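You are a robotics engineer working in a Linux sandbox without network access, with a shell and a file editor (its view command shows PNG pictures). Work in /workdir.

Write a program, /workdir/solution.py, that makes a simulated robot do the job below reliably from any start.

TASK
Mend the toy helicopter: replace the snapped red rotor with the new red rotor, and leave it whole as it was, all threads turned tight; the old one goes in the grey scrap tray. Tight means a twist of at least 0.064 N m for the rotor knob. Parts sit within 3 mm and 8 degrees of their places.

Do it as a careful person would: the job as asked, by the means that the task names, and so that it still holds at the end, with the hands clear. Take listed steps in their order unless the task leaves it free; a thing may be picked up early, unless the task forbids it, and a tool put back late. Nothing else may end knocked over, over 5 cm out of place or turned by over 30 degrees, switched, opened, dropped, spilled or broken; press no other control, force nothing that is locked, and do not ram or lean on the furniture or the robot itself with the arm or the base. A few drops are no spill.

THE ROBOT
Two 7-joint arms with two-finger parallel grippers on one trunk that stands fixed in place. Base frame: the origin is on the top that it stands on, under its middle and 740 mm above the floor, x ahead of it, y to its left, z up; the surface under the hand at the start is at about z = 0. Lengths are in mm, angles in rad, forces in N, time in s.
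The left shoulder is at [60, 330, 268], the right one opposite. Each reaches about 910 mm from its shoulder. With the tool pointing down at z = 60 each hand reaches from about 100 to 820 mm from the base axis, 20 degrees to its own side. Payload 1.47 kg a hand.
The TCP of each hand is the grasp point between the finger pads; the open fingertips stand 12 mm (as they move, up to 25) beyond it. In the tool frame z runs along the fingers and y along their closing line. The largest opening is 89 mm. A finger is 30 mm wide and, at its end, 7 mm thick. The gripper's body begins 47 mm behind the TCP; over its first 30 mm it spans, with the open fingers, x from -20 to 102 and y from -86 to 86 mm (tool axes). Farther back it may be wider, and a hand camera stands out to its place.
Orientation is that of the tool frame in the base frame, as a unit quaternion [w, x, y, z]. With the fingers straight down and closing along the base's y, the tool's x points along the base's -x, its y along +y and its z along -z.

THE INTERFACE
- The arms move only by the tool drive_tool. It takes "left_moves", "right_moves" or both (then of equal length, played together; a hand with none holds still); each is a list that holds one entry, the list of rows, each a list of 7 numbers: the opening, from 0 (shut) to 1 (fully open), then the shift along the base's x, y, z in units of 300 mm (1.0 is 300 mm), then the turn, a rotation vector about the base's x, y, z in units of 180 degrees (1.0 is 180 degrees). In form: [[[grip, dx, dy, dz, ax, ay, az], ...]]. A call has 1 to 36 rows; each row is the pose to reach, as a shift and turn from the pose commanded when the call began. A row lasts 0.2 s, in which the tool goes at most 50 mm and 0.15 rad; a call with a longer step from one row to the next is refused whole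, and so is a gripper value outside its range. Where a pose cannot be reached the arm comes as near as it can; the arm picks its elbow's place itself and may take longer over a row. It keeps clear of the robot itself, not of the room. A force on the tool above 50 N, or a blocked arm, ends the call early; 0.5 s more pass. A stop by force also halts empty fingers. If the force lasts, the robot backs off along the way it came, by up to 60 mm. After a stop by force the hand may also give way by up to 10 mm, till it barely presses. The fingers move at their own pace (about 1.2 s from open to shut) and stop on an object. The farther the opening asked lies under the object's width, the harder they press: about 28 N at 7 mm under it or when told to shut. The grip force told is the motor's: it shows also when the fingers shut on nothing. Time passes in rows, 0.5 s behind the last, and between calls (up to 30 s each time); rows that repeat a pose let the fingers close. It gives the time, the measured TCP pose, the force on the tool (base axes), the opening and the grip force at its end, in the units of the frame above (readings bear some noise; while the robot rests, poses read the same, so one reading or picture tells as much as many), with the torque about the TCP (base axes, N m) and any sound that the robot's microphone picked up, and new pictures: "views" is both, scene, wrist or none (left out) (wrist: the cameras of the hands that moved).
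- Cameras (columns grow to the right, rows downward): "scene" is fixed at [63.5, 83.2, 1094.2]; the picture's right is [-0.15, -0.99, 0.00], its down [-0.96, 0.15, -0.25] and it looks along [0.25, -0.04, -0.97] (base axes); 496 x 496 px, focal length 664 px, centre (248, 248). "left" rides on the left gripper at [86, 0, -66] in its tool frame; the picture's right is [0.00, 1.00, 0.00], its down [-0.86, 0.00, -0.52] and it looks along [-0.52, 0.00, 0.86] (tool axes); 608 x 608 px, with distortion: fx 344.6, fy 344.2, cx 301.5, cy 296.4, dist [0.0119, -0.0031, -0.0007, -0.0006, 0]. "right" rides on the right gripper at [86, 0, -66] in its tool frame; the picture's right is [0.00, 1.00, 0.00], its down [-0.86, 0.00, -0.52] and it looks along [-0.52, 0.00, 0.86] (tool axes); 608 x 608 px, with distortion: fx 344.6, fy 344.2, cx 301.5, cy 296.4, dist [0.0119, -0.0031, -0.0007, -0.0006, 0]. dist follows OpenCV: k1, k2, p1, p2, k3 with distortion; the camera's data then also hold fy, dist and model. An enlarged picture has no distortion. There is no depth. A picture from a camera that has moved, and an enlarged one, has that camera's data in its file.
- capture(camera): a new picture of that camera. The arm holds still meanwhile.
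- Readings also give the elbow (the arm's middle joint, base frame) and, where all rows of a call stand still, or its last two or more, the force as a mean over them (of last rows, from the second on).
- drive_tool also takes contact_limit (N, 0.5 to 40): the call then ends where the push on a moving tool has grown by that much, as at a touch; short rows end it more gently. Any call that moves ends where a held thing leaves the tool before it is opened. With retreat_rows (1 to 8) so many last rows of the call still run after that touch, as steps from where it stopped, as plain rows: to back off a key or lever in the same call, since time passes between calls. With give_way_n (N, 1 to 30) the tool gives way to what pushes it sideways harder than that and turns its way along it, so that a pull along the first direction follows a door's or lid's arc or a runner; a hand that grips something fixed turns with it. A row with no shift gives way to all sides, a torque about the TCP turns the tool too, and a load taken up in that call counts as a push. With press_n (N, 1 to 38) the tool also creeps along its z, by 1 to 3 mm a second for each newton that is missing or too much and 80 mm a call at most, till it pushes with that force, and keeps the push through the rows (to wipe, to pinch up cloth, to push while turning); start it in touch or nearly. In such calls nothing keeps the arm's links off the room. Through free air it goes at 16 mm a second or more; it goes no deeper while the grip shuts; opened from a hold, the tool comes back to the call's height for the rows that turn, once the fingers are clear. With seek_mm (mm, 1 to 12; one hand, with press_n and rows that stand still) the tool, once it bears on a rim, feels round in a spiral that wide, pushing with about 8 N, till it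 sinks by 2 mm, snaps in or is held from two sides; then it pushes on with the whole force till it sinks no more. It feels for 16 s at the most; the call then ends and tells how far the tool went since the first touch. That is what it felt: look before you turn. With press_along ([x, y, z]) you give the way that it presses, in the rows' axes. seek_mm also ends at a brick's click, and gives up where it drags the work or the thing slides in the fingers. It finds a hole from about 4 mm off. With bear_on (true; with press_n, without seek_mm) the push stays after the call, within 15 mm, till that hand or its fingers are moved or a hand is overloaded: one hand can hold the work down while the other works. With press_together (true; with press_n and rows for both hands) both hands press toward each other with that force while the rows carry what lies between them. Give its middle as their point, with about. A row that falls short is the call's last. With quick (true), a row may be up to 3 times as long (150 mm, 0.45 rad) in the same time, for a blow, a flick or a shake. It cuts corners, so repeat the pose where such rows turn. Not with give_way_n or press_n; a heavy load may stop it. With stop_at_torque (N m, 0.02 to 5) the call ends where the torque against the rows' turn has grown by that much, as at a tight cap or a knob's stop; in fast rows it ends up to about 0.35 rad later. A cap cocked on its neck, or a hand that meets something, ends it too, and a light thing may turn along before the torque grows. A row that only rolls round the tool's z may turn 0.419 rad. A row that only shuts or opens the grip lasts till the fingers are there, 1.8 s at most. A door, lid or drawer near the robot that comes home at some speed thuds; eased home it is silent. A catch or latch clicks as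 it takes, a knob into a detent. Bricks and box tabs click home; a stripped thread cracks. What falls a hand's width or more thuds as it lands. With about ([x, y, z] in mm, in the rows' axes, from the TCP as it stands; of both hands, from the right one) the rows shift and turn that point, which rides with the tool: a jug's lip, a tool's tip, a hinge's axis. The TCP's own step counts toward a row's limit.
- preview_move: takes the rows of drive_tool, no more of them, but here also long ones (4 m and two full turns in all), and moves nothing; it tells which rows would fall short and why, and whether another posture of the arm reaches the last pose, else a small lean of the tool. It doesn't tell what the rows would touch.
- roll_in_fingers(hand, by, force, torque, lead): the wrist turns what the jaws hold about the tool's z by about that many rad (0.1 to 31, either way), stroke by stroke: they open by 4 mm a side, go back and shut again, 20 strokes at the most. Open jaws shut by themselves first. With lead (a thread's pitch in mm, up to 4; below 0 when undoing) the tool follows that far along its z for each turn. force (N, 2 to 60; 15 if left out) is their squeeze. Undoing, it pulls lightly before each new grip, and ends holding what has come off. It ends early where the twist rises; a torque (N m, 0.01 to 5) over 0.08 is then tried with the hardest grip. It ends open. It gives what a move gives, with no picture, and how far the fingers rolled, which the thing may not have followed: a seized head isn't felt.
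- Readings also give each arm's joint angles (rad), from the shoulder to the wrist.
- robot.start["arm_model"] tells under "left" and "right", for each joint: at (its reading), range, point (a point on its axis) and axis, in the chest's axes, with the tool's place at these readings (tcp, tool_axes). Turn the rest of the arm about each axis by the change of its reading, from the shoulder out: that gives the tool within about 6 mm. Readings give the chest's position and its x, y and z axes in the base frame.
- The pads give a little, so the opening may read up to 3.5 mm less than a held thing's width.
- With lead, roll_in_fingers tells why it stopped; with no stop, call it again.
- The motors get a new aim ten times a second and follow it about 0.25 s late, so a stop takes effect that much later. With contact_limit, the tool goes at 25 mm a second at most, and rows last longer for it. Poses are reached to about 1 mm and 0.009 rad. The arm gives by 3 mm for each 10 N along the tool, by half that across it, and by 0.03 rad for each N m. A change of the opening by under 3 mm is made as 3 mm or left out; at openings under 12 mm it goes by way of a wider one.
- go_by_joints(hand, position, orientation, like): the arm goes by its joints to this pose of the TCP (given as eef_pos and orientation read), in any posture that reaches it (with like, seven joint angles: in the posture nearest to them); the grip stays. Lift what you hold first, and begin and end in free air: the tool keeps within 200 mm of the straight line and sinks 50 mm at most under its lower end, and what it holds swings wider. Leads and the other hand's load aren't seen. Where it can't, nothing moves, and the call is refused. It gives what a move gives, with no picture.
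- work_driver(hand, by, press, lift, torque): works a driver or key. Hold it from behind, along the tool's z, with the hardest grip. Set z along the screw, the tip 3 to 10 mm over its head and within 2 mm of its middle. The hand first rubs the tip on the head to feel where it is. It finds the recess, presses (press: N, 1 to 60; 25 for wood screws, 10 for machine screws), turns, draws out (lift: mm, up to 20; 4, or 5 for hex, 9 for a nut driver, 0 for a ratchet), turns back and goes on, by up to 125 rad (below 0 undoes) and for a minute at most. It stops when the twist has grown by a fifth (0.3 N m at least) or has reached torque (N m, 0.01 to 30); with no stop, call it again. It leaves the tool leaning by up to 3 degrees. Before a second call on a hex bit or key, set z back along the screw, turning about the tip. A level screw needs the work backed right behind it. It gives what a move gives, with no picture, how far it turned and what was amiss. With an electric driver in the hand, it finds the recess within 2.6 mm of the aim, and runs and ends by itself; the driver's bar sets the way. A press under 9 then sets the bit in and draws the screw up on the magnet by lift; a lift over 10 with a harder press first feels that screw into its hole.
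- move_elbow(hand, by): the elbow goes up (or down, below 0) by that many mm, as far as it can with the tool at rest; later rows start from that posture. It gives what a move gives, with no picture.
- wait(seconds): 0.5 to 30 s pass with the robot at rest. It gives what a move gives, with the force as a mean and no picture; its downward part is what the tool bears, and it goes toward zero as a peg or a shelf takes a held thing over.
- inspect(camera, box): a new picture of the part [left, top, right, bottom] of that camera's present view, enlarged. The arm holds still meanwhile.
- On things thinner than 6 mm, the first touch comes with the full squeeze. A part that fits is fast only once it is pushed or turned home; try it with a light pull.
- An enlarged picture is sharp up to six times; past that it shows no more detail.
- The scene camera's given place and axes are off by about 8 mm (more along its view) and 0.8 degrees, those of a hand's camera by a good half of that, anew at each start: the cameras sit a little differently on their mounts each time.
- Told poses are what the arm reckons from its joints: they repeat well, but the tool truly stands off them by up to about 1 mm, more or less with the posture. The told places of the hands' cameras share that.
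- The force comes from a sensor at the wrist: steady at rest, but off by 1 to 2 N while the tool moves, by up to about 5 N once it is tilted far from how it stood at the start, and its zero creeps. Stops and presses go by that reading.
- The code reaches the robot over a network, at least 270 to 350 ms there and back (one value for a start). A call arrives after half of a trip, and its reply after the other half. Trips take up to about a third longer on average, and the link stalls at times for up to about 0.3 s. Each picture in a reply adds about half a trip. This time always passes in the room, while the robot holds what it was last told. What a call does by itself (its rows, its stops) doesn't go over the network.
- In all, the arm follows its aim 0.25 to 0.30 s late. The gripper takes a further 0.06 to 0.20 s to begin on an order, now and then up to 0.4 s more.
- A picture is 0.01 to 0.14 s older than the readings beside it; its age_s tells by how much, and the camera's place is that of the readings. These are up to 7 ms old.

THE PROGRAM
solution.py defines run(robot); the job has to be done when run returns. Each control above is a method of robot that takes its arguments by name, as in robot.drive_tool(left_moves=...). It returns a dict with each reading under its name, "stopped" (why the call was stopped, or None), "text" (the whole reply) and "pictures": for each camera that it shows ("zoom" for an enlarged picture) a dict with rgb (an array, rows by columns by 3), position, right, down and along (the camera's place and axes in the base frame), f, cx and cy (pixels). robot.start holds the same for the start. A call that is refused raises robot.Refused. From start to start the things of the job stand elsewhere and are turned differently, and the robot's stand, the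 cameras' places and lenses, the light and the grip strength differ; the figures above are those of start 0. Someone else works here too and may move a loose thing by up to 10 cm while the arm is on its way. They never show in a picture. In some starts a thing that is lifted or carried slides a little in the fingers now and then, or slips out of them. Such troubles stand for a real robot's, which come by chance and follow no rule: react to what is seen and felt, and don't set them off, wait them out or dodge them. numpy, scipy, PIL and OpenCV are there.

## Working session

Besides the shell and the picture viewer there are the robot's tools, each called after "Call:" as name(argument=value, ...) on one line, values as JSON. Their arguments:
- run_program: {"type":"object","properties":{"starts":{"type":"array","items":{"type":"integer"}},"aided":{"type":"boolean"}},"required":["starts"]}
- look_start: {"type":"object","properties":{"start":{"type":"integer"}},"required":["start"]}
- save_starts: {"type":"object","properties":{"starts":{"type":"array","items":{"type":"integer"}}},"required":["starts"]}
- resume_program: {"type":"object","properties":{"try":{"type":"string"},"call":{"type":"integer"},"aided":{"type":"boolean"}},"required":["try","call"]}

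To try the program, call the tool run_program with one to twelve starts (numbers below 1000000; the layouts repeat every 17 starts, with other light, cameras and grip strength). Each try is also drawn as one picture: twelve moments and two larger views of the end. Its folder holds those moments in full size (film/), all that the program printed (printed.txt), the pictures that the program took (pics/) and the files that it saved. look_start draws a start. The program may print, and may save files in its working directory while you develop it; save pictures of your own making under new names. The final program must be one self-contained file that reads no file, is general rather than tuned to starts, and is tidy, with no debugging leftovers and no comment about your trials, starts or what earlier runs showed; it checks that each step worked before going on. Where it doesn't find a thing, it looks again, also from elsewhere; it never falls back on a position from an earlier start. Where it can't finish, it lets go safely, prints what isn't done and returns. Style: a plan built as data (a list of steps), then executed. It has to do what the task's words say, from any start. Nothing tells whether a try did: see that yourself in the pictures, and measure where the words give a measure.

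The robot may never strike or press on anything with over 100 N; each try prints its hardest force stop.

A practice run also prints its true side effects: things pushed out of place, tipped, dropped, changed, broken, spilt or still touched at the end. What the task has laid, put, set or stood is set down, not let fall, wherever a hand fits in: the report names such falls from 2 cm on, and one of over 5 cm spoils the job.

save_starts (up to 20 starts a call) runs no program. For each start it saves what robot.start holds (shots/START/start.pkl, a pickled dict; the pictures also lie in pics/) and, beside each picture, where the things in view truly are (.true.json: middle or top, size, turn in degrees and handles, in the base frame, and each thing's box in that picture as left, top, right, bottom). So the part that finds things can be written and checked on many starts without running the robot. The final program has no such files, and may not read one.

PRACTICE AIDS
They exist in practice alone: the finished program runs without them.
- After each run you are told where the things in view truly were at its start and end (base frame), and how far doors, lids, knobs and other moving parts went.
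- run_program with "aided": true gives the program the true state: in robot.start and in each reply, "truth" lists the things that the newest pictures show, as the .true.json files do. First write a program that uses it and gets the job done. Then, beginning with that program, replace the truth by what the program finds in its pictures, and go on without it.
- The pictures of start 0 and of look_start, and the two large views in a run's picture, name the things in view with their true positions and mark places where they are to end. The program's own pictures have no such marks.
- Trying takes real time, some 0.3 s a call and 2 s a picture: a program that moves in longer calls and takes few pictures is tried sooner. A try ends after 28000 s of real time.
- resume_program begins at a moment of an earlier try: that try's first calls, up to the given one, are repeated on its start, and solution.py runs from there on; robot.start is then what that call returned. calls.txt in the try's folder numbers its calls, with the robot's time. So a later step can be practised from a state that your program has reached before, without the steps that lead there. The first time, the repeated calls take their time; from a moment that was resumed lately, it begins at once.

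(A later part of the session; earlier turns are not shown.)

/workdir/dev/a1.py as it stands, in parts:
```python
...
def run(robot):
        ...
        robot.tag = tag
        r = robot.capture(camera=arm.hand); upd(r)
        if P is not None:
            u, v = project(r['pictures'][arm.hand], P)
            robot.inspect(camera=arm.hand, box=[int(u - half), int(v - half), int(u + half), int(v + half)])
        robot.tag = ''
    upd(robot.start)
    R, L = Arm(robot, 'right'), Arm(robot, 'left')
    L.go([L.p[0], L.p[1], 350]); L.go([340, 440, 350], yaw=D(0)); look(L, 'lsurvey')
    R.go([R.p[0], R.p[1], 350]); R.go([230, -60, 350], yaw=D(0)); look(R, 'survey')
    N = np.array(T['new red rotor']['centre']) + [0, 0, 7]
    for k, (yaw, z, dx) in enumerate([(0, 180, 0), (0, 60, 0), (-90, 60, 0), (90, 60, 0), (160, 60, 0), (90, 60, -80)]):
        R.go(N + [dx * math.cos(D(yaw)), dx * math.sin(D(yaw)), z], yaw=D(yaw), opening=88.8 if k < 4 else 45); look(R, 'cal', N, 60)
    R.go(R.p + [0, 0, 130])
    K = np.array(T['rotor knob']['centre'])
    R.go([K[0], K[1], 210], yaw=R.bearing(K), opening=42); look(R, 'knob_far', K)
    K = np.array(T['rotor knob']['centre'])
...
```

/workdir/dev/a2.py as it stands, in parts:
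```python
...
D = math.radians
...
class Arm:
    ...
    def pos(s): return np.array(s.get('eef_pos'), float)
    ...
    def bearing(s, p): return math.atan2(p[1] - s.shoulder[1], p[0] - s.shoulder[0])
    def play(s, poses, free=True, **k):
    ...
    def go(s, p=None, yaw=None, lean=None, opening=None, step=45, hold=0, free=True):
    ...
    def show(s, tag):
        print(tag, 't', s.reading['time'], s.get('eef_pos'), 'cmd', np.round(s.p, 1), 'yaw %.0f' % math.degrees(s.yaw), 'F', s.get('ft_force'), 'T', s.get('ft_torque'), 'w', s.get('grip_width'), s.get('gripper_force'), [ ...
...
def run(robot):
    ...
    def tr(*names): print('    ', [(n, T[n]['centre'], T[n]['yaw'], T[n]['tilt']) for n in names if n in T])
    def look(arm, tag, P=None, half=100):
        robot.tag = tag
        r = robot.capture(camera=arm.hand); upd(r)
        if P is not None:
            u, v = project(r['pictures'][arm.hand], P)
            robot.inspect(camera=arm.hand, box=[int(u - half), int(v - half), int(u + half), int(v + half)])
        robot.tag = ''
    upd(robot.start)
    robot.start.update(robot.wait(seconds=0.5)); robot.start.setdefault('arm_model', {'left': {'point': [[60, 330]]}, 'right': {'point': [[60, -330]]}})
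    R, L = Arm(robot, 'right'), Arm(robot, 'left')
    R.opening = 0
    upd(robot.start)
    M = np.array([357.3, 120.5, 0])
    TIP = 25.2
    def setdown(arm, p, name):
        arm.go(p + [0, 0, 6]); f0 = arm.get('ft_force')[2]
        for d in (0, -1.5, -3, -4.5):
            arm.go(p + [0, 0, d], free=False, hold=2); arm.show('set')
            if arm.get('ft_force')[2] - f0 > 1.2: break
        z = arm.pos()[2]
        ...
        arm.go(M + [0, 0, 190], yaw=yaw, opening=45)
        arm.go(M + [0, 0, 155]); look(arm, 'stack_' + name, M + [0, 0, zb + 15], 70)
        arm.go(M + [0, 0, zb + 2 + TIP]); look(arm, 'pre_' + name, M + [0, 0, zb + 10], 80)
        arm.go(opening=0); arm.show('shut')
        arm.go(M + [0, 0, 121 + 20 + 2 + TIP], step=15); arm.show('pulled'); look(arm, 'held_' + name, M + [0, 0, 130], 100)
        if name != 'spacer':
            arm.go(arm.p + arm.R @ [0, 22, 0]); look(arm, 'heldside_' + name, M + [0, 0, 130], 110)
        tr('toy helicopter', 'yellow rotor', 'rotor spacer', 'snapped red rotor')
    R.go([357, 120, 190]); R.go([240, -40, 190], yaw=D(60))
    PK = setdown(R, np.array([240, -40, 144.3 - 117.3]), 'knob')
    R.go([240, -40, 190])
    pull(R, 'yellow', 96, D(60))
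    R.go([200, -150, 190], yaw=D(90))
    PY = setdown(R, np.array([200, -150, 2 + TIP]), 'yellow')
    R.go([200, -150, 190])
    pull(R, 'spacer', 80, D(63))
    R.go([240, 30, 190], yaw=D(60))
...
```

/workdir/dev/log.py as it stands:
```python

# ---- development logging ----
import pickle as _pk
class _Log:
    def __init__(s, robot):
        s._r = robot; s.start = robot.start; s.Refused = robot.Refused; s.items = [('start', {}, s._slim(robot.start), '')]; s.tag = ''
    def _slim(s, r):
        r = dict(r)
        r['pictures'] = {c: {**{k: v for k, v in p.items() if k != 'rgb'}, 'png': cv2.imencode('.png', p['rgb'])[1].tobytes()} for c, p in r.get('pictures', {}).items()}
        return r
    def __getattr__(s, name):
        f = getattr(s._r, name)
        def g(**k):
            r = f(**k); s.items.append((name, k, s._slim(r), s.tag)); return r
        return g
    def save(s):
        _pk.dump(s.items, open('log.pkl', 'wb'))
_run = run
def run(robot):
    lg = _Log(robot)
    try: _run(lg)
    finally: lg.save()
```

Call:
resume_program(try="011_start16", call=189, aided=true)

```text
start 16: the program ran to its end; ended at 442 s after 118 calls; force stops 0; side effects: heli knob is still touched; picture: runs/012_start16/film.png
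truly, at the start (base frame, mm): toy helicopter middle [340.0, 154.0, 61.0], turned -62.0 degrees; new red rotor middle [384.0, -108.0, 11.0], turned -73.0 degrees; rotor spacer middle [357.0, 121.0, 88.0], turned -62.0 degrees; yellow rotor middle [357.0, 121.0, 103.0], turned 46.0 degrees; rotor knob middle [357.0, 121.0, 119.0], turned -62.0 degrees; snapped red rotor middle [345.0, 131.0, 73.0], turned -42.0 degrees; heli tray left top [338.0, 392.0, 4.0], turned -108.0 degrees; helicopter leaflet middle [620.0, -117.0, 133.0], turned -94.0 degrees; grey scrap tray middle [338.0, 392.0, 10.0], turned -108.0 degrees; teal painting t-shirt middle [563.0, 271.0, 37.0], its own corners (two of the hem, then the upper outer ends) [[483.0, 272.0, 2.0], [557.0, 282.0, 1.0], [612.0, 177.0, 1.0], [509.0, 354.0, 1.0]], the middle of its top edge [647.0, 257.0, 5.0], 19% lying open; cream spares tray middle [384.0, -108.0, 7.0], turned -73.0 degrees
truly, at the end (base frame, mm): toy helicopter middle [332.0, 148.0, 61.0], turned -47.0 degrees; new red rotor middle [357.0, 121.0, 73.0], turned -28.0 degrees; rotor spacer middle [358.0, 120.0, 88.0], turned -47.0 degrees; yellow rotor middle [357.0, 121.0, 103.0], turned 62.0 degrees; rotor knob middle [357.0, 121.0, 140.0], turned 32.0 degrees; snapped red rotor middle [334.0, 378.0, 11.0], turned 72.0 degrees; heli tray left top [338.0, 392.0, 4.0], turned -108.0 degrees; cream spares tray middle [384.0, -108.0, 7.0], turned -73.0 degrees; teal painting t-shirt middle [563.0, 271.0, 37.0], its own corners (two of the hem, then the upper outer ends) [[483.0, 272.0, 2.0], [557.0, 282.0, 1.0], [612.0, 177.0, 1.0], [509.0, 354.0, 1.0]], the middle of its top edge [647.0, 257.0, 5.0], 19% lying open; grey scrap tray middle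 [338.0, 392.0, 10.0], turned -108.0 degrees; helicopter leaflet middle [620.0, -117.0, 133.0], turned -94.0 degrees
-0.3, -0.6, 0.3] T [0.08, -0.04, 0.0] w 17.2 27.8 []
     [('rotor spacer', [357.0, 120.0, 121.0], -47.0, 1), ('toy helicopter', [332.0, 148.0, 61.0], -47.0, 0)]
near t 380.6 [357.0, 119.9, 110.7] cmd [357.3 120.5 111.2] yaw 63 F [0.0, -0.8, 0.1] T [0.11, -0.01, 0.0] w 17.2 28.1 []
set t 382.1 [357.3, 120.6, 107.1] cmd [357.3 120.5 107.2] yaw 63 F [-0.2, -0.3, 0.2] T [0.05, -0.04, 0.0] w 17.2 27.7 []
set t 383.6 [357.7, 121.1, 106.8] cmd [357.3 120.5 105.7] yaw 63 F [-0.7, -0.8, 3.7] T [0.07, -0.01, 0.0] w 17.2 28.0 []
     [('rotor spacer', [358.0, 121.0, 88.0], -47.0, 0), ('toy helicopter', [332.0, 148.0, 61.0], -47.0, 0)]
shut t 398.3 [200.3, -148.8, 26.8] cmd [ 200.1 -148.9   27.2] yaw 90 F [-0.3, -0.8, 0.3] T [0.12, -0.05, 0.0] w 20.8 28.5 []
     [('yellow rotor', [357.0, 120.0, 140.0], 62.0, 0), ('toy helicopter', [332.0, 148.0, 61.0], -47.0, 0)]
above (0, 0) t 407.7 [357.3, 120.8, 152.2] cmd [357.3 120.5 152.4] yaw 61 F [0.0, -0.6, 0.3] T [0.08, 0.0, 0.0] w 20.8 28.1 []
d0 t 409.3 [357.2, 120.4, 148.2] cmd [357.3 120.5 148.4] yaw 61 F [-0.3, -0.7, 0.0] T [0.09, -0.04, 0.0] w 20.8 27.9 []
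d2 t 410.8 [357.4, 120.5, 146.6] cmd [357.3 120.5 146.4] yaw 61 F [-0.3, -0.9, -0.1] T [0.13, -0.04, 0.0] w 20.8 28.2 []
d4 t 412.2 [357.4, 120.6, 144.4] cmd [357.3 120.5 144.4] yaw 61 F [-0.3, -0.6, -0.1] T [0.08, -0.05, 0.0] w 20.8 27.5 []
d6 t 413.8 [357.4, 120.6, 142.5] cmd [357.3 120.5 142.4] yaw 61 F [-0.4, -0.7, 0.2] T [0.1, -0.06, 0.01] w 20.8 27.9 []
d8 t 415.2 [357.3, 120.8, 140.4] cmd [357.3 120.5 140.4] yaw 61 F [-0.1, -0.6, 0.5] T [0.08, -0.02, 0.0] w 20.8 28.1 []
     [('yellow rotor', [357.0, 120.0, 121.0], 62.0, 0), ('toy helicopter', [332.0, 148.0, 61.0], -47.0, 0)]
near t 417.4 [357.3, 120.5, 127.3] cmd [357.3 120.5 127.2] yaw 61 F [-0.3, -0.9, 0.2] T [0.13, -0.04, 0.0] w 20.8 27.6 []
set t 418.9 [357.3, 120.8, 123.3] cmd [357.3 120.5 123.2] yaw 61 F [-0.2, -1.0, 0.1] T [0.15, -0.03, 0.0] w 20.8 28.0 []
set t 420.4 [357.7, 121.0, 123.0] cmd [357.3 120.5 121.7] yaw 61 F [-0.3, -1.4, 2.6] T [0.13, 0.0, 0.01] w 20.8 28.0 []
     [('yellow rotor', [357.0, 121.0, 103.0], 62.0, 0), ('toy helicopter', [332.0, 148.0, 61.0], -47.0, 0)]
shut t 433.6 [241.2, -38.1, 27.4] cmd [241.1 -38.   27.3] yaw 60 F [0.1, -1.0, 0.7] T [0.13, 0.02, 0.0] w 27.6 27.8 []
     [('rotor knob', [357.0, 121.0, 140.0], 32.0, 0), ('toy helicopter', [332.0, 148.0, 61.0], -47.0, 0), ('yellow rotor', [357.0, 121.0, 103.0], 62.0, 0), ('new red rotor', [357.0, 121.0, 73.0], -28.0, 0)]
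```

```bash
cd /workdir; cat runs/012*/printed.txt | cut -c1-170 | head -52; tail -2 runs/012*/calls.txt
```

```text
shut t 302.6 [384.4, -108.1, 31.0] cmd [ 384.2 -108.    31.1] yaw 107 F [-0.5, -0.5, -0.1] T [0.07, -0.09, 0.0] w 20.8 28.0 []
     [('new red rotor', [357.0, 120.0, 140.0], -27.0, 0), ('toy helicopter', [332.0, 148.0, 61.0], -47.0, 0)]
above (0, 0) t 312.1 [357.3, 120.3, 152.3] cmd [357.3 120.5 152.4] yaw 153 F [-0.5, -0.5, 0.0] T [0.07, -0.08, 0.01] w 20.8 27.3 []
d0 t 313.6 [357.2, 120.6, 148.7] cmd [357.3 120.5 148.4] yaw 153 F [-0.3, -0.4, 0.2] T [0.05, -0.05, 0.01] w 20.8 28.1 []
d2 t 315.0 [357.4, 120.6, 146.7] cmd [357.3 120.5 146.4] yaw 153 F [-0.2, -0.5, 0.6] T [0.06, -0.07, 0.0] w 20.8 27.3 []
d4 t 316.5 [357.1, 120.5, 144.6] cmd [357.3 120.5 144.4] yaw 153 F [-0.4, -0.6, 0.0] T [0.07, -0.07, 0.0] w 20.8 27.9 []
d6 t 318.0 [357.4, 120.4, 142.7] cmd [357.3 120.5 142.4] yaw 153 F [-0.6, -0.5, 0.0] T [0.07, -0.09, 0.0] w 20.8 27.8 []
d8 t 319.5 [357.1, 120.4, 140.5] cmd [357.3 120.5 140.4] yaw 153 F [-0.5, -0.2, 0.1] T [0.03, -0.07, 0.0] w 20.8 27.1 []
     [('new red rotor', [357.0, 121.0, 121.0], -27.0, 0), ('toy helicopter', [332.0, 148.0, 61.0], -47.0, 0)]
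near t 322.1 [357.1, 120.1, 97.1] cmd [357.3 120.5  97.2] yaw 153 F [-0.5, -0.7, 0.2] T [0.09, -0.08, 0.01] w 20.8 27.6 []
set t 323.6 [357.3, 120.2, 93.1] cmd [357.3 120.5  93.2] yaw 153 F [-0.3, -0.7, 0.4] T [0.11, -0.06, 0.0] w 20.8 28.2 []
set t 325.1 [357.4, 120.4, 93.0] cmd [357.3 120.5  91.7] yaw 153 F [-0.6, -0.8, 2.8] T [0.11, -0.04, 0.01] w 20.8 27.6 []
     [('new red rotor', [357.0, 121.0, 73.0], -27.0, 0), ('toy helicopter', [331.0, 147.0, 61.0], -47.0, 0)]
shut t 340.4 [240.8, 31.0, 27.0] cmd [241.   31.   27.2] yaw 60 F [-0.2, -0.7, 0.3] T [0.09, -0.03, 0.0] w 17.2 27.4 []
     [('rotor spacer', [357.0, 121.0, 141.0], -47.0, 0), ('toy helicopter', [331.0, 147.0, 61.0], -47.0, 0)]
above (3, 0) t 348.6 [358.5, 122.7, 152.5] cmd [358.6 123.1 152.4] yaw 63 F [-0.2, -0.3, 0.1] T [0.04, -0.04, 0.0] w 17.2 28.0 []
d0 t 350.2 [358.6, 122.9, 148.4] cmd [358.7 123.2 148.4] yaw 63 F [-0.2, -0.5, 0.5] T [0.07, -0.04, 0.01] w 17.2 27.9 []
d2 t 351.6 [358.8, 123.3, 148.2] cmd [358.7 123.2 146.4] yaw 63 F [-0.9, -1.0, 3.4] T [0.04, -0.01, 0.0] w 17.2 27.4 []
d4 t 353.1 [359.6, 124.1, 148.1] cmd [358.7 123.2 144.4] yaw 63 F [-1.8, -2.2, 7.8] T [0.03, 0.04, 0.0] w 17.2 28.3 []
d6 t 354.6 [359.5, 124.0, 148.0] cmd [358.7 123.2 142.4] yaw 63 F [-2.1, -2.7, 11.1] T [-0.01, 0.06, 0.0] w 17.2 28.0 []
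d8 t 356.2 [359.8, 124.4, 148.0] cmd [358.7 123.2 140.4] yaw 63 F [-2.8, -3.3, 14.5] T [0.0, 0.08, 0.0] w 17.2 27.7 []
     [('rotor spacer', [360.0, 124.0, 129.0], -47.0, 0), ('toy helicopter', [332.0, 148.0, 61.0], -47.0, 0)]
above (2, 0) t 359.7 [357.9, 122.2, 152.3] cmd [358.2 122.3 152.4] yaw 63 F [-0.3, -0.8, 0.2] T [0.11, -0.05, 0.0] w 17.2 28.2 []
d0 t 361.1 [358.0, 122.0, 148.3] cmd [358.2 122.3 148.4] yaw 63 F [-0.1, -0.9, -0.1] T [0.12, -0.02, 0.0] w 17.2 27.8 []
d2 t 362.7 [358.0, 122.3, 147.0] cmd [358.2 122.3 146.4] yaw 63 F [-1.0, -1.3, 1.5] T [0.13, -0.07, 0.01] w 17.2 28.3 []
d4 t 364.1 [358.1, 122.4, 146.9] cmd [358.2 122.3 144.4] yaw 63 F [-1.5, -2.0, 4.2] T [0.12, -0.04, 0.0] w 17.2 28.2 []
d6 t 365.7 [358.0, 122.3, 142.6] cmd [358.2 122.3 142.4] yaw 63 F [-0.3, -0.8, 0.2] T [0.12, -0.05, 0.0] w 17.2 28.2 []
d8 t 367.2 [358.1, 122.0, 140.1] cmd [358.2 122.3 140.4] yaw 63 F [-0.2, -1.1, 0.4] T [0.15, -0.03, 0.0] w 17.2 27.3 []
     [('rotor spacer', [358.0, 122.0, 121.0], -47.0, 1), ('toy helicopter', [333.0, 149.0, 61.0], -47.0, 0)]
above (0, 0) t 370.7 [357.2, 120.5, 152.1] cmd [357.3 120.5 152.4] yaw 63 F [-0.4, -0.6, 0.2] T [0.08, -0.06, 0.0] w 17.2 28.2 []
d0 t 372.2 [357.0, 120.3, 148.4] cmd [357.3 120.5 148.4] yaw 63 F [-0.3, -0.6, 0.2] T [0.08, -0.04, 0.0] w 17.2 27.8 []
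d2 t 373.7 [357.4, 120.7, 146.6] cmd [357.3 120.5 146.4] yaw 63 F [-0.2, -0.2, 1.6] T [0.16, -0.06, 0.0] w 17.2 28.3 []
d4 t 375.2 [357.3, 120.4, 144.3] cmd [357.3 120.5 144.4] yaw 63 F [-0.4, -0.9, 0.0] T [0.12, -0.05, 0.0] w 17.2 27.7 []
d6 t 376.8 [357.4, 120.3, 142.2] cmd [357.3 120.5 142.4] yaw 63 F [-0.4, -0.9, 0.3] T [0.12, -0.06, 0.0] w 17.2 27.6 []
d8 t 378.2 [357.3, 120.1, 140.0] cmd [357.3 120.5 140.4] yaw 63 F [-0.3, -0.6, 0.3] T [0.08, -0.04, 0.0] w 17.2 27.8 []
     [('rotor spacer', [357.0, 120.0, 121.0], -47.0, 1), ('toy helicopter', [332.0, 148.0, 61.0], -47.0, 0)]
near t 380.6 [357.0, 119.9, 110.7] cmd [357.3 120.5 111.2] yaw 63 F [0.0, -0.8, 0.1] T [0.11, -0.01, 0.0] w 17.2 28.1 []
set t 382.1 [357.3, 120.6, 107.1] cmd [357.3 120.5 107.2] yaw 63 F [-0.2, -0.3, 0.2] T [0.05, -0.04, 0.0] w 17.2 27.7 []
set t 383.6 [357.7, 121.1, 106.8] cmd [357.3 120.5 105.7] yaw 63 F [-0.7, -0.8, 3.7] T [0.07, -0.01, 0.0] w 17.2 28.0 []
     [('rotor spacer', [358.0, 121.0, 88.0], -47.0, 0), ('toy helicopter', [332.0, 148.0, 61.0], -47.0, 0)]
shut t 398.3 [200.3, -148.8, 26.8] cmd [ 200.1 -148.9   27.2] yaw 90 F [-0.3, -0.8, 0.3] T [0.12, -0.05, 0.0] w 20.8 28.5 []
     [('yellow rotor', [357.0, 120.0, 140.0], 62.0, 0), ('toy helicopter', [332.0, 148.0, 61.0], -47.0, 0)]
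above (0, 0) t 407.7 [357.3, 120.8, 152.2] cmd [357.3 120.5 152.4] yaw 61 F [0.0, -0.6, 0.3] T [0.08, 0.0, 0.0] w 20.8 28.1 []
d0 t 409.3 [357.2, 120.4, 148.2] cmd [357.3 120.5 148.4] yaw 61 F [-0.3, -0.7, 0.0] T [0.09, -0.04, 0.0] w 20.8 27.9 []
d2 t 410.8 [357.4, 120.5, 146.6] cmd [357.3 120.5 146.4] yaw 61 F [-0.3, -0.9, -0.1] T [0.13, -0.04, 0.0] w 20.8 28.2 []
d4 t 412.2 [357.4, 120.6, 144.4] cmd [357.3 120.5 144.4] yaw 61 F [-0.3, -0.6, -0.1] T [0.08, -0.05, 0.0] w 20.8 27.5 []
d6 t 413.8 [357.4, 120.6, 142.5] cmd [357.3 120.5 142.4] yaw 61 F [-0.4, -0.7, 0.2] T [0.1, -0.06, 0.01] w 20.8 27.9 []
d8 t 415.2 [357.3, 120.8, 140.4] cmd [357.3 120.5 140.4] yaw 61 F [-0.1, -0.6, 0.5] T [0.08, -0.02, 0.0] w 20.8 28.1 []
     [('yellow rotor', [357.0, 120.0, 121.0], 62.0, 0), ('toy helicopter', [332.0, 148.0, 61.0], -47.0, 0)]
near t 417.4 [357.3, 120.5, 127.3] cmd [357.3 120.5 127.2] yaw 61 F [-0.3, -0.9, 0.2] T [0.13, -0.04, 0.0] w 20.8 27.6 []
set t 418.9 [357.3, 120.8, 123.3] cmd [357.3 120.5 123.2] yaw 61 F [-0.2, -1.0, 0.1] T [0.15, -0.03, 0.0] w 20.8 28.0 []
set t 420.4 [357.7, 121.0, 123.0] cmd [357.3 120.5 121.7] yaw 61 F [-0.3, -1.4, 2.6] T [0.13, 0.0, 0.01] w 20.8 28.0 []
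306 441.0 s capture
307 441.5 s inspect
```

```bash
cd /workdir/dev; python3 - <<'E'
src=open('a2.py').read()
head=src[:src.index("    R.go([357, 120, 190]); R.go([240, -40, 190]")]
head=head.replace("    R.opening = 0\n","    R.opening = 0\n")
body='''
    a0, span = R.bearing(M) + D(130), -D(260)
    ALL = ('rotor knob', 'toy helicopter', 'yellow rotor', 'new red rotor')
    R.go(M + [0, 0, 156], yaw=a0)
    for z in (150, 148, 146, 144, 142, 140):
        R.go(M + [0, 0, z], free=False, hold=2); R.show('z%d' % z)
    look(R, 'on'); tr(*ALL)
    z = R.pos()[2]
    for k in range(12):
        p = M + [0, 0, z]; dz = np.array([0, 0, 3.0]); n = 12
        R.play([(p - dz, a0, 0, 0)] + [(p - dz, a0 + span * i / n, 0, 0) for i in range(1, n + 1)], free=False, stop_at_torque=0.04); R.show('turned')
        look(R, 'turned'); tr(*ALL)
        if R.reading['stopped']: break
        z = R.pos()[2]
        p = M + [0, 0, z]
        R.play([(p, a0 + span, 0, 0)] * 2 + [(p, a0 + span, 0, 42)] + [(p, a0 + span * (1 - i / n), 0, 42) for i in range(1, n + 1)])
        R.go(opening=0)
'''
open('a4.py','w').write(head+body)
E
cat a4.py log.py > ../solution.py
```

```text
(no output)
```

Call:
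resume_program(try="012_start16", call=307, aided=true)

```text
start 16: the program ran to its end; ended at 521 s after 31 calls; force stops 0; side effects: heli rotor top is still touched; heli knob is still touched; picture: runs/013_start16/film.png
truly, at the start (base frame, mm): toy helicopter middle [340.0, 154.0, 61.0], turned -62.0 degrees; new red rotor middle [384.0, -108.0, 11.0], turned -73.0 degrees; rotor spacer middle [357.0, 121.0, 88.0], turned -62.0 degrees; yellow rotor middle [357.0, 121.0, 103.0], turned 46.0 degrees; rotor knob middle [357.0, 121.0, 119.0], turned -62.0 degrees; snapped red rotor middle [345.0, 131.0, 73.0], turned -42.0 degrees; heli tray left top [338.0, 392.0, 4.0], turned -108.0 degrees; helicopter leaflet middle [620.0, -117.0, 133.0], turned -94.0 degrees; grey scrap tray middle [338.0, 392.0, 10.0], turned -108.0 degrees; teal painting t-shirt middle [563.0, 271.0, 37.0], its own corners (two of the hem, then the upper outer ends) [[483.0, 272.0, 2.0], [557.0, 282.0, 1.0], [612.0, 177.0, 1.0], [509.0, 354.0, 1.0]], the middle of its top edge [647.0, 257.0, 5.0], 19% lying open; cream spares tray middle [384.0, -108.0, 7.0], turned -73.0 degrees
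truly, at the end (base frame, mm): toy helicopter middle [346.0, 155.0, 61.0], turned -72.0 degrees; new red rotor middle [358.0, 120.0, 73.0], turned -52.0 degrees; rotor spacer middle [357.0, 120.0, 88.0], turned -95.0 degrees; yellow rotor middle [357.0, 120.0, 103.0], turned 15.0 degrees; rotor knob middle [358.0, 120.0, 121.0], turned 159.0 degrees; snapped red rotor middle [334.0, 378.0, 11.0], turned 72.0 degrees; heli tray left top [338.0, 392.0, 4.0], turned -108.0 degrees; cream spares tray middle [384.0, -108.0, 7.0], turned -73.0 degrees; teal painting t-shirt middle [563.0, 271.0, 37.0], its own corners (two of the hem, then the upper outer ends) [[483.0, 272.0, 2.0], [557.0, 282.0, 1.0], [612.0, 177.0, 1.0], [509.0, 354.0, 1.0]], the middle of its top edge [647.0, 257.0, 5.0], 19% lying open; grey scrap tray middle [338.0, 392.0, 10.0], turned -108.0 degrees; helicopter leaflet middle [620.0, -117.0, 133.0], turned -94.0 degrees
, 4.8] T [0.05, 0.11, 0.01] w 27.6 27.8 []
     [('rotor knob', [359.0, 121.0, 124.0], -147.0, 0), ('toy helicopter', [337.0, 151.0, 61.0], -55.0, 0), ('yellow rotor', [359.0, 121.0, 103.0], 53.0, 0), ('new red rotor', [359.0, 121.0, 73.0], -35.0, 0)]
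turned t 475.6 [356.8, 120.8, 136.5] cmd [357.3 120.5 135.2] yaw -73 F [0.0, -1.6, 2.3] T [0.13, 0.01, 0.02] w 27.6 27.9 []
     [('rotor knob', [357.0, 122.0, 123.0], -47.0, 0), ('toy helicopter', [339.0, 154.0, 61.0], -61.0, 0), ('yellow rotor', [356.0, 122.0, 103.0], 48.0, 0), ('new red rotor', [357.0, 122.0, 73.0], -42.0, 0)]
turned t 486.8 [357.6, 121.2, 135.7] cmd [357.3 120.5 133.5] yaw -73 F [0.2, -1.1, 3.4] T [0.05, 0.0, 0.02] w 28.1 28.1 []
     [('rotor knob', [358.0, 121.0, 122.0], 53.0, 0), ('toy helicopter', [342.0, 155.0, 61.0], -65.0, 0), ('yellow rotor', [357.0, 121.0, 103.0], 45.0, 0), ('new red rotor', [358.0, 121.0, 73.0], -45.0, 0)]
turned t 498.0 [357.7, 121.4, 134.8] cmd [357.3 120.5 132.7] yaw -73 F [-1.0, -1.4, 4.3] T [0.08, -0.01, 0.02] w 27.6 28.5 []
     [('rotor knob', [358.0, 121.0, 122.0], 153.0, 0), ('toy helicopter', [345.0, 156.0, 61.0], -70.0, 0), ('yellow rotor', [358.0, 121.0, 103.0], 40.0, 0), ('new red rotor', [358.0, 121.0, 73.0], -50.0, 0)]
turned t 510.3 [358.1, 121.1, 133.8] cmd [357.3 120.5 131.8] yaw -73 F [0.5, -0.9, 3.1] T [0.09, 0.0, 0.02] w 27.2 27.3 []
     [('rotor knob', [358.0, 120.0, 121.0], -107.0, 0), ('toy helicopter', [348.0, 156.0, 61.0], -75.0, 0), ('yellow rotor', [358.0, 120.0, 103.0], 35.0, 0), ('new red rotor', [359.0, 121.0, 73.0], -55.0, 0)]
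!!! off [0.5 0.2 2.4]  28.3 | right_joint angles: [-1.454, -0.452, 2.351, 1.883, 0.393, 0.965, -0.892] | right_elbow: [78.0, -166.1, 515.0] | right joints allow a turn about the tool's z of: [4.189, -2.269] | chest position: [0.1, -0.1, 268.1] | chest axes: [[1.0, 0.0, 0.0], [0.0, 1.0, 0.0], [0.0, 0.0, 1.0]] | stopped in row 7 (right hand): the torque grew by the amount asked; the commanded pose is now the measured one [-1.454, -0.452, 2.351, 1.883, 0.393, 0.965, -0.892]
turned t 519.9 [357.8, 120.7, 133.2] cmd [357.3 120.5 130.8] yaw -73 F [0.1, -0.7, 0.9] T [0.09, 0.04, 0.02] w 27.6 28.3 ['stopped in row 7 (right hand): the torque grew by the amount asked; the commanded pose is now the measured one']
     [('rotor knob', [358.0, 120.0, 121.0], 159.0, 0), ('toy helicopter', [346.0, 155.0, 61.0], -72.0, 0), ('yellow rotor', [357.0, 120.0, 103.0], 15.0, 0), ('new red rotor', [358.0, 120.0, 73.0], -52.0, 0)]
```

```bash
cd /workdir; cat runs/013*/printed.txt | cut -c1-270; tail -12 runs/013*/calls.txt
```

```text
z150 t 450.6 [357.5, 121.3, 149.3] cmd [357.3 120.5 150. ] yaw 187 F [-0.1, -0.7, -0.1] T [0.1, -0.02, 0.0] w 27.6 28.2 []
z148 t 452.1 [357.5, 121.5, 147.1] cmd [357.3 120.5 148. ] yaw 187 F [-0.4, -1.1, 0.3] T [0.15, -0.05, 0.0] w 27.6 27.6 []
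z146 t 453.6 [356.5, 121.6, 145.0] cmd [357.3 120.5 146. ] yaw 187 F [-0.2, -1.1, 0.0] T [0.16, -0.02, 0.01] w 27.6 27.5 []
z144 t 455.1 [356.7, 120.9, 143.2] cmd [357.3 120.5 144. ] yaw 187 F [-0.2, -0.9, 0.1] T [0.13, -0.03, 0.01] w 27.6 27.6 []
z142 t 456.6 [357.1, 120.8, 141.7] cmd [357.3 120.5 142. ] yaw 187 F [0.4, -0.7, 0.4] T [0.13, 0.0, 0.0] w 27.6 27.7 []
z140 t 458.1 [356.6, 120.7, 139.3] cmd [357.3 120.5 140. ] yaw 187 F [-0.4, -0.6, -0.3] T [0.05, -0.04, 0.0] w 27.6 27.9 []
     [('rotor knob', [356.0, 121.0, 125.0], 113.0, 0), ('toy helicopter', [331.0, 148.0, 61.0], -47.0, 0), ('yellow rotor', [357.0, 121.0, 103.0], 62.0, 0), ('new red rotor', [356.0, 121.0, 73.0], -27.0, 0)]
turned t 463.5 [358.5, 121.4, 138.2] cmd [357.3 120.5 136.3] yaw -73 F [-0.6, -2.2, 4.8] T [0.05, 0.11, 0.01] w 27.6 27.8 []
     [('rotor knob', [359.0, 121.0, 124.0], -147.0, 0), ('toy helicopter', [337.0, 151.0, 61.0], -55.0, 0), ('yellow rotor', [359.0, 121.0, 103.0], 53.0, 0), ('new red rotor', [359.0, 121.0, 73.0], -35.0, 0)]
turned t 475.6 [356.8, 120.8, 136.5] cmd [357.3 120.5 135.2] yaw -73 F [0.0, -1.6, 2.3] T [0.13, 0.01, 0.02] w 27.6 27.9 []
     [('rotor knob', [357.0, 122.0, 123.0], -47.0, 0), ('toy helicopter', [339.0, 154.0, 61.0], -61.0, 0), ('yellow rotor', [356.0, 122.0, 103.0], 48.0, 0), ('new red rotor', [357.0, 122.0, 73.0], -42.0, 0)]
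turned t 486.8 [357.6, 121.2, 135.7] cmd [357.3 120.5 133.5] yaw -73 F [0.2, -1.1, 3.4] T [0.05, 0.0, 0.02] w 28.1 28.1 []
     [('rotor knob', [358.0, 121.0, 122.0], 53.0, 0), ('toy helicopter', [342.0, 155.0, 61.0], -65.0, 0), ('yellow rotor', [357.0, 121.0, 103.0], 45.0, 0), ('new red rotor', [358.0, 121.0, 73.0], -45.0, 0)]
turned t 498.0 [357.7, 121.4, 134.8] cmd [357.3 120.5 132.7] yaw -73 F [-1.0, -1.4, 4.3] T [0.08, -0.01, 0.02] w 27.6 28.5 []
     [('rotor knob', [358.0, 121.0, 122.0], 153.0, 0), ('toy helicopter', [345.0, 156.0, 61.0], -70.0, 0), ('yellow rotor', [358.0, 121.0, 103.0], 40.0, 0), ('new red rotor', [358.0, 121.0, 73.0], -50.0, 0)]
turned t 510.3 [358.1, 121.1, 133.8] cmd [357.3 120.5 131.8] yaw -73 F [0.5, -0.9, 3.1] T [0.09, 0.0, 0.02] w 27.2 27.3 []
     [('rotor knob', [358.0, 120.0, 121.0], -107.0, 0), ('toy helicopter', [348.0, 156.0, 61.0], -75.0, 0), ('yellow rotor', [358.0, 120.0, 103.0], 35.0, 0), ('new red rotor', [359.0, 121.0, 73.0], -55.0, 0)]
!!! off [0.5 0.2 2.4]  28.3 | right_joint angles: [-1.454, -0.452, 2.351, 1.883, 0.393, 0.965, -0.892] | right_elbow: [78.0, -166.1, 515.0] | right joints allow a turn about the tool's z of: [4.189, -2.269] | chest position: [0.1, -0.1, 268.1] | chest axes: [[1.0, 0.0, 
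turned t 519.9 [357.8, 120.7, 133.2] cmd [357.3 120.5 130.8] yaw -73 F [0.1, -0.7, 0.9] T [0.09, 0.04, 0.02] w 27.6 28.3 ['stopped in row 7 (right hand): the torque grew by the amount asked; the commanded pose is now the measured one']
     [('rotor knob', [358.0, 120.0, 121.0], 159.0, 0), ('toy helicopter', [346.0, 155.0, 61.0], -72.0, 0), ('yellow rotor', [357.0, 120.0, 103.0], 15.0, 0), ('new red rotor', [358.0, 120.0, 73.0], -52.0, 0)]
327 491.6 s drive_tool
328 493.3 s drive_tool
329 498.0 s drive_tool
330 498.3 s capture
331 503.1 s drive_tool
332 504.8 s drive_tool
333 510.3 s drive_tool
334 510.7 s capture
335 515.1 s drive_tool
336 516.9 s drive_tool
337 519.9 s drive_tool
338 520.2 s capture
```

```bash
cd /workdir/dev; python3 - <<'E'
src=open('a1.py').read()
head=src[:src.index("    L.go([L.p[0], L.p[1], 350])")]
body='''
    ALL = ('rotor knob', 'toy helicopter', 'yellow rotor', 'snapped red rotor')
    L.go([L.p[0], L.p[1], max(350, L.p[2])]); L.go([350, 420, 350], yaw=D(0)); look(L, 'survey')
    R.go([R.p[0], R.p[1], max(350, R.p[2])]); R.go([350, -280, 350], yaw=D(0)); look(R, 'survey')
    L.go([350, 180, 350]); look(L, 'survey'); L.go([330, 480, 350])
    R.go([350, -40, 350]); look(R, 'survey')
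    N = np.array(T['new red rotor']['centre']) + [0, 0, 7]
    ny = D(T['new red rotor']['yaw'] + 90)
    R.go([N[0], N[1], 350], yaw=0)
    for k, (yaw, z, dx) in enumerate([(0, 170, 0), (0, 60, 0), (-90, 60, 0), (90, 60, 0), (90, 60, -60)]):
        R.go(N + [dx * math.cos(ny + D(yaw)), dx * math.sin(ny + D(yaw)), z], yaw=ny + D(yaw), opening=60); look(R, 'cal', N, 60)
        N = np.array(T['new red rotor']['centre']) + [0, 0, 7]
    R.go([R.p[0], R.p[1], 250])
    K = np.array(T['rotor knob']['centre'])
    R.go([K[0], K[1], 250], yaw=R.bearing(K), opening=42); look(R, 'knob_far')
    K = np.array(T['rotor knob']['centre'])
    a0, span = R.bearing(K) - D(135), D(260)
    R.go([K[0], K[1], 165], yaw=a0 + span); look(R, 'knob_near', K, 70); R.show('near')
    R.go([K[0], K[1], 165], yaw=a0 + span / 2); look(R, 'knob_near', K, 70); R.show('near')
    R.go([K[0], K[1], 165], yaw=a0); look(R, 'knob_near', K, 70); R.show('near')
    K = np.array(T['rotor knob']['centre']); tr(*ALL)
    p = np.array([K[0], K[1], 139.0]); dz = np.array([0, 0, 10.0])
    R.go(p); R.go(opening=0); R.show('shut')
    R.go(p - dz, step=3, free=False, hold=2); R.show('pressed')
    for a in (5, 10, 15, 25, 40, 60):
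        R.play([(p - dz, a0 + D(a), 0, 0)] * 3, free=False); R.show('loosen %d' % a)
    look(R, 'loose'); tr(*ALL)
    for a in (40, 25, 15, 5, -5, -15):
        R.play([(p - dz, a0 + D(a), 0, 0)] * 3, free=False); R.show('tighten %d' % a)
    look(R, 'tight'); tr(*ALL)
    R.go([p[0], p[1], R.pos()[2]], free=False); R.go(opening=42); R.go(p + [0, 0, 60]); look(R, 'end'); tr(*ALL)
'''
open('a5.py','w').write(head+body)
E
cat a5.py log.py > ../solution.py
```

```text
(no output)
```

Call:
run_program(starts=[0,1,2,3,4,5,6,7,8], aided=true)

```text
start 0: the program ran to its end; ended at 99 s after 60 calls; force stops 0; side effects: none; picture: runs/014_start0/film.png
truly, at the start (base frame, mm): toy helicopter middle [178.0, -7.0, 61.0], turned -122.0 degrees; new red rotor middle [351.0, -154.0, 11.0], turned -81.0 degrees; yellow rotor middle [159.0, -38.0, 103.0], turned -14.0 degrees; rotor knob middle [159.0, -38.0, 119.0], turned -122.0 degrees; snapped red rotor middle [162.0, -23.0, 73.0], turned -102.0 degrees; heli tray left top [347.0, 234.0, 4.0], turned -98.0 degrees; teal painting t-shirt middle [563.0, 170.0, 37.0], its own corners (two of the hem, then the upper outer ends) [[483.0, 171.0, 2.0], [557.0, 182.0, 1.0], [612.0, 77.0, 1.0], [509.0, 253.0, 1.0]], the middle of its top edge [647.0, 157.0, 5.0], 19% lying open; grey scrap tray middle [347.0, 234.0, 10.0], turned -98.0 degrees; helicopter leaflet middle [614.0, -196.0, 133.0], turned -95.0 degrees; cream spares tray middle [351.0, -154.0, 7.0], turned -81.0 degrees
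truly, at the end (base frame, mm): toy helicopter middle [189.0, -17.0, 61.0], turned -145.0 degrees; new red rotor middle [351.0, -154.0, 11.0], turned -81.0 degrees; rotor spacer middle [159.0, -38.0, 88.0], turned -143.0 degrees; yellow rotor middle [159.0, -38.0, 103.0], turned -35.0 degrees; rotor knob middle [159.0, -38.0, 119.0], turned -145.0 degrees; snapped red rotor middle [167.0, -25.0, 73.0], turned -123.0 degrees; heli tray left top [347.0, 234.0, 4.0], turned -98.0 degrees; cream spares tray middle [351.0, -154.0, 7.0], turned -81.0 degrees; grey scrap tray middle [347.0, 234.0, 10.0], turned -98.0 degrees
ow rotor', [159.0, -38.0, 103.0], -14.0, 0), ('snapped red rotor', [162.0, -23.0, 73.0], -102.0, 0)]
shut t 71.9 [159.1, -38.5, 138.8] cmd [159.  -38.1 139. ] yaw -64 F [0.4, 0.3, 0.0] T [-0.04, 0.01, 0.0] w 28.1 28.0 []
pressed t 74.0 [159.8, -35.7, 138.4] cmd [159. -38. 129.] yaw -64 F [-1.3, -5.1, 18.5] T [-0.11, 0.02, 0.0] w 28.1 28.2 []
loosen 5 t 75.6 [159.9, -35.4, 137.7] cmd [159. -38. 129.] yaw -59 F [-0.3, -3.0, 16.2] T [-0.04, 0.02, -0.1] w 27.5 28.5 []
loosen 10 t 77.2 [159.7, -35.1, 136.7] cmd [159. -38. 129.] yaw -54 F [-0.3, -2.1, 15.5] T [-0.06, 0.03, -0.1] w 27.5 28.2 []
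loosen 15 t 78.8 [159.6, -34.9, 136.3] cmd [159. -38. 129.] yaw -49 F [0.4, -0.7, 12.9] T [-0.06, -0.03, -0.11] w 27.5 27.9 []
loosen 25 t 80.3 [159.6, -35.0, 136.3] cmd [159. -38. 129.] yaw -39 F [0.1, -1.5, 13.5] T [-0.05, -0.02, -0.07] w 27.5 28.4 []
loosen 40 t 81.8 [159.7, -35.0, 136.3] cmd [159. -38. 129.] yaw -24 F [-2.2, -1.3, 14.1] T [0.0, 0.12, -0.01] w 27.5 28.0 []
loosen 60 t 83.3 [159.7, -35.0, 136.3] cmd [159. -38. 129.] yaw -4 F [-2.4, -0.7, 13.4] T [-0.02, 0.06, -0.01] w 27.5 27.7 []
     [('rotor knob', [160.0, -35.0, 119.0], -70.0, 0), ('toy helicopter', [180.0, -3.0, 61.0], -122.0, 0), ('yellow rotor', [160.0, -35.0, 103.0], -14.0, 0), ('snapped red rotor', [163.0, -20.0, 73.0], -102.0, 0)]
tighten 40 t 85.5 [159.7, -34.9, 136.2] cmd [159. -38. 129.] yaw -24 F [0.4, -1.5, 13.0] T [-0.03, -0.01, 0.01] w 27.5 27.8 []
tighten 25 t 87.0 [159.7, -34.9, 136.2] cmd [159. -38. 129.] yaw -39 F [0.6, -1.4, 13.1] T [-0.05, 0.09, 0.08] w 27.5 28.0 []
tighten 15 t 88.6 [160.0, -34.7, 135.8] cmd [159. -38. 129.] yaw -49 F [0.6, -1.3, 13.2] T [-0.04, 0.0, 0.11] w 27.5 27.7 []
tighten 5 t 90.2 [159.7, -34.4, 135.8] cmd [159. -38. 129.] yaw -59 F [-1.3, 1.0, 12.3] T [0.02, 0.0, 0.14] w 27.5 28.3 []
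tighten -5 t 91.7 [159.6, -34.6, 135.7] cmd [159. -38. 129.] yaw -69 F [-0.7, -0.8, 13.1] T [-0.02, 0.02, 0.19] w 27.5 27.6 []
tighten -15 t 93.2 [160.0, -34.8, 135.5] cmd [159. -38. 129.] yaw -79 F [1.0, -1.4, 13.1] T [0.01, 0.01, 0.16] w 27.5 28.0 []
     [('rotor knob', [160.0, -35.0, 118.0], -144.0, 0), ('toy helicopter', [190.0, -13.0, 61.0], -144.0, 0), ('yellow rotor', [160.0, -35.0, 103.0], -34.0, 0), ('snapped red rotor', [168.0, -22.0, 73.0], -122.0, 0)]
     [('rotor knob', [159.0, -38.0, 119.0], -145.0, 0), ('toy helicopter', [189.0, -17.0, 61.0], -145.0, 0), ('yellow rotor', [159.0, -38.0, 103.0], -35.0, 0), ('snapped red rotor', [167.0, -25.0, 73.0], -123.0, 0)]

start 1: the program ran to its end; ended at 96 s after 60 calls; force stops 0; side effects: none; picture: runs/014_start1/film.png
truly, at the start (base frame, mm): toy helicopter middle [223.0, 113.0, 61.0], turned -104.0 degrees; new red rotor middle [294.0, -145.0, 11.0], turned -99.0 degrees; yellow rotor middle [214.0, 77.0, 103.0], turned 3.0 degrees; rotor knob middle [214.0, 77.0, 119.0], turned -104.0 degrees; snapped red rotor middle [212.0, 92.0, 73.0], turned -84.0 degrees; helicopter leaflet middle [534.0, -175.0, 133.0], turned -86.0 degrees; grey scrap tray middle [276.0, 414.0, 10.0], turned -105.0 degrees; teal painting t-shirt middle [513.0, 220.0, 37.0], its own corners (two of the hem, then the upper outer ends) [[433.0, 221.0, 2.0], [507.0, 232.0, 1.0], [562.0, 127.0, 1.0], [459.0, 303.0, 1.0]], the middle of its top edge [598.0, 207.0, 5.0], 19% lying open; cream spares tray middle [294.0, -145.0, 7.0], turned -99.0 degrees
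truly, at the end (base frame, mm): toy helicopter middle [230.0, 110.0, 61.0], turned -116.0 degrees; new red rotor middle [305.0, -117.0, 11.0], turned -99.0 degrees; rotor spacer middle [214.0, 76.0, 88.0], turned -116.0 degrees; yellow rotor middle [214.0, 76.0, 103.0], turned -7.0 degrees; rotor knob middle [214.0, 77.0, 119.0], turned -116.0 degrees; snapped red rotor middle [216.0, 92.0, 73.0], turned -95.0 degrees; heli tray left top [276.0, 414.0, 4.0], turned -105.0 degrees; cream spares tray middle [294.0, -145.0, 7.0], turned -99.0 degrees; grey scrap tray middle [276.0, 414.0, 10.0], turned -105.0 degrees; teal painting t-shirt middle [513.0, 220.0, 37.0], its own corners (two of the hem, then the upper outer ends) [[433.0, 221.0, 2.0], [507.0, 232.0, 1.0], [562.0, 127.0, 1.0], [459.0, 303.0, 1.0]], the middle of its top edge [598.0, 207.0, 5.0], 19% lying open; helicopter leaflet middle [534.0, -175.0, 133.0], turned -86.0 degrees
 138.8] cmd [214.  77. 129.] yaw -61 F [-1.3, -2.6, 19.1] T [-0.06, 0.03, -0.12] w 27.7 28.1 ['head pan, tilt: [0.353, 1.079]']
loosen 10 t 74.8 [216.0, 80.8, 138.8] cmd [214.  77. 129.] yaw -56 F [-1.4, -2.9, 19.4] T [-0.01, 0.05, -0.11] w 27.7 27.8 ['head pan, tilt: [0.353, 1.079]']
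loosen 15 t 76.3 [215.9, 80.9, 138.8] cmd [214.  77. 129.] yaw -51 F [-1.3, -2.6, 19.5] T [-0.05, 0.04, -0.08] w 27.7 28.2 ['head pan, tilt: [0.353, 1.079]']
loosen 25 t 78.0 [215.9, 80.8, 138.8] cmd [214.  77. 129.] yaw -41 F [-1.2, -2.7, 19.4] T [-0.14, 0.02, -0.04] w 27.7 27.5 ['head pan, tilt: [0.353, 1.079]']
loosen 40 t 79.5 [215.7, 80.7, 138.7] cmd [214.  77. 129.] yaw -26 F [-1.5, -2.8, 19.4] T [-0.08, -0.02, -0.02] w 27.7 27.5 ['head pan, tilt: [0.353, 1.079]']
loosen 60 t 81.0 [215.6, 80.6, 138.6] cmd [214.  77. 129.] yaw -6 F [-0.9, -4.6, 20.3] T [-0.11, -0.02, -0.03] w 27.7 28.1 ['head pan, tilt: [0.353, 1.079]']
     [('rotor knob', [217.0, 81.0, 119.0], -43.0, 0), ('toy helicopter', [225.0, 117.0, 60.0], -103.0, 0), ('yellow rotor', [217.0, 81.0, 103.0], 5.0, 0), ('snapped red rotor', [215.0, 96.0, 73.0], -83.0, 0)]
tighten 40 t 83.0 [215.7, 80.8, 138.5] cmd [214.  77. 129.] yaw -26 F [-0.9, -1.2, 16.7] T [-0.07, -0.01, -0.01] w 27.7 27.7 ['head pan, tilt: [0.353, 1.079]']
tighten 25 t 84.5 [215.8, 81.0, 138.5] cmd [214.  77. 129.] yaw -41 F [-0.3, -1.3, 16.9] T [-0.05, 0.04, 0.04] w 27.7 28.2 ['head pan, tilt: [0.353, 1.079]']
tighten 15 t 86.2 [215.9, 81.1, 138.4] cmd [214.  77. 129.] yaw -51 F [-0.4, -1.5, 16.8] T [-0.05, 0.01, 0.08] w 27.7 27.8 ['head pan, tilt: [0.353, 1.079]']
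tighten 5 t 87.6 [216.0, 81.2, 138.3] cmd [214.  77. 129.] yaw -61 F [-0.3, -1.3, 16.5] T [-0.02, 0.05, 0.11] w 27.7 27.8 ['head pan, tilt: [0.353, 1.079]']
tighten -5 t 89.1 [215.9, 81.4, 138.3] cmd [214.  77. 129.] yaw -71 F [-0.3, -0.5, 16.1] T [-0.06, 0.05, 0.21] w 27.1 28.0 ['head pan, tilt: [0.353, 1.079]']
tighten -15 t 90.6 [215.7, 81.1, 138.2] cmd [214.  77. 129.] yaw -81 F [-0.1, -1.4, 16.5] T [-0.05, 0.04, 0.19] w 27.1 27.5 ['head pan, tilt: [0.353, 1.079]']
     [('rotor knob', [216.0, 81.0, 118.0], -116.0, 0), ('toy helicopter', [232.0, 114.0, 61.0], -116.0, 0), ('yellow rotor', [216.0, 81.0, 103.0], -7.0, 0), ('snapped red rotor', [218.0, 96.0, 73.0], -95.0, 0)]
     [('rotor knob', [214.0, 77.0, 119.0], -116.0, 0), ('toy helicopter', [230.0, 110.0, 61.0], -116.0, 0), ('yellow rotor', [214.0, 76.0, 103.0], -7.0, 0), ('snapped red rotor', [216.0, 92.0, 73.0], -95.0, 0)]

start 2: the program ran to its end; ended at 95 s after 60 calls; force stops 0; side effects: none; picture: runs/014_start2/film.png
truly, at the start (base frame, mm): toy helicopter middle [229.0, 84.0, 61.0], turned -143.0 degrees; new red rotor middle [334.0, -196.0, 11.0], turned -92.0 degrees; yellow rotor middle [199.0, 61.0, 103.0], turned -35.0 degrees; rotor knob middle [199.0, 61.0, 119.0], turned -143.0 degrees; snapped red rotor middle [208.0, 74.0, 73.0], turned -123.0 degrees; heli tray left top [374.0, 358.0, 4.0], turned -86.0 degrees; helicopter leaflet middle [562.0, -238.0, 133.0], turned -101.0 degrees; grey scrap tray middle [374.0, 358.0, 10.0], turned -86.0 degrees; teal painting t-shirt middle [563.0, 171.0, 37.0], its own corners (two of the hem, then the upper outer ends) [[483.0, 172.0, 2.0], [557.0, 182.0, 1.0], [612.0, 77.0, 1.0], [509.0, 254.0, 1.0]], the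 middle of its top edge [647.0, 157.0, 5.0], 19% lying open; cream spares tray middle [334.0, -196.0, 7.0], turned -92.0 degrees
truly, at the end (base frame, mm): toy helicopter middle [232.0, 78.0, 61.0], turned -153.0 degrees; new red rotor middle [334.0, -196.0, 11.0], turned -92.0 degrees; rotor spacer middle [199.0, 61.0, 88.0], turned -152.0 degrees; yellow rotor middle [199.0, 61.0, 103.0], turned -44.0 degrees; rotor knob middle [199.0, 61.0, 119.0], turned -153.0 degrees; snapped red rotor middle [209.0, 73.0, 73.0], turned -132.0 degrees; heli tray left top [374.0, 358.0, 4.0], turned -86.0 degrees; cream spares tray middle [334.0, -196.0, 7.0], turned -92.0 degrees; grey scrap tray middle [374.0, 358.0, 10.0], turned -86.0 degrees; teal painting t-shirt middle [563.0, 171.0, 37.0], its own corners (two of the hem, then the upper outer ends) [[483.0, 172.0, 2.0], [557.0, 182.0, 1.0], [612.0, 77.0, 1.0], [509.0, 254.0, 1.0]], the middle of its top edge [647.0, 157.0, 5.0], 19% lying open
 -143.0, 0), ('yellow rotor', [199.0, 61.0, 103.0], -35.0, 0), ('snapped red rotor', [208.0, 74.0, 73.0], -123.0, 0)]
shut t 69.5 [198.8, 60.7, 139.1] cmd [198.9  60.9 139. ] yaw -65 F [0.0, 0.0, 0.2] T [-0.01, -0.01, -0.01] w 27.2 27.7 []
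pressed t 71.5 [200.2, 62.2, 138.8] cmd [199.  61. 129.] yaw -65 F [-3.3, -4.7, 20.7] T [-0.12, 0.09, -0.04] w 27.2 28.0 []
loosen 5 t 73.0 [201.3, 62.6, 138.8] cmd [199.  61. 129.] yaw -60 F [-1.9, -2.0, 19.4] T [-0.08, 0.02, -0.14] w 27.2 28.0 []
loosen 10 t 74.6 [201.4, 62.8, 138.7] cmd [199.  61. 129.] yaw -55 F [-2.0, -2.8, 19.7] T [-0.04, 0.11, -0.12] w 27.2 27.6 []
loosen 15 t 76.0 [201.5, 62.8, 138.5] cmd [199.  61. 129.] yaw -50 F [-2.1, -2.6, 19.8] T [-0.15, 0.08, -0.1] w 27.2 27.8 []
loosen 25 t 77.5 [201.5, 62.9, 138.5] cmd [199.  61. 129.] yaw -40 F [-1.5, -1.8, 17.7] T [-0.06, 0.07, -0.05] w 27.2 27.8 []
loosen 40 t 79.0 [201.5, 63.1, 138.5] cmd [199.  61. 129.] yaw -25 F [0.9, -1.8, 17.4] T [-0.07, 0.02, -0.03] w 27.2 28.2 []
loosen 60 t 80.5 [201.5, 63.2, 138.6] cmd [199.  61. 129.] yaw -5 F [0.1, -1.6, 17.9] T [-0.02, 0.01, -0.03] w 27.2 28.4 []
     [('rotor knob', [201.0, 63.0, 119.0], -83.0, 0), ('toy helicopter', [230.0, 86.0, 61.0], -142.0, 0), ('yellow rotor', [201.0, 63.0, 103.0], -34.0, 0), ('snapped red rotor', [209.0, 77.0, 73.0], -122.0, 0)]
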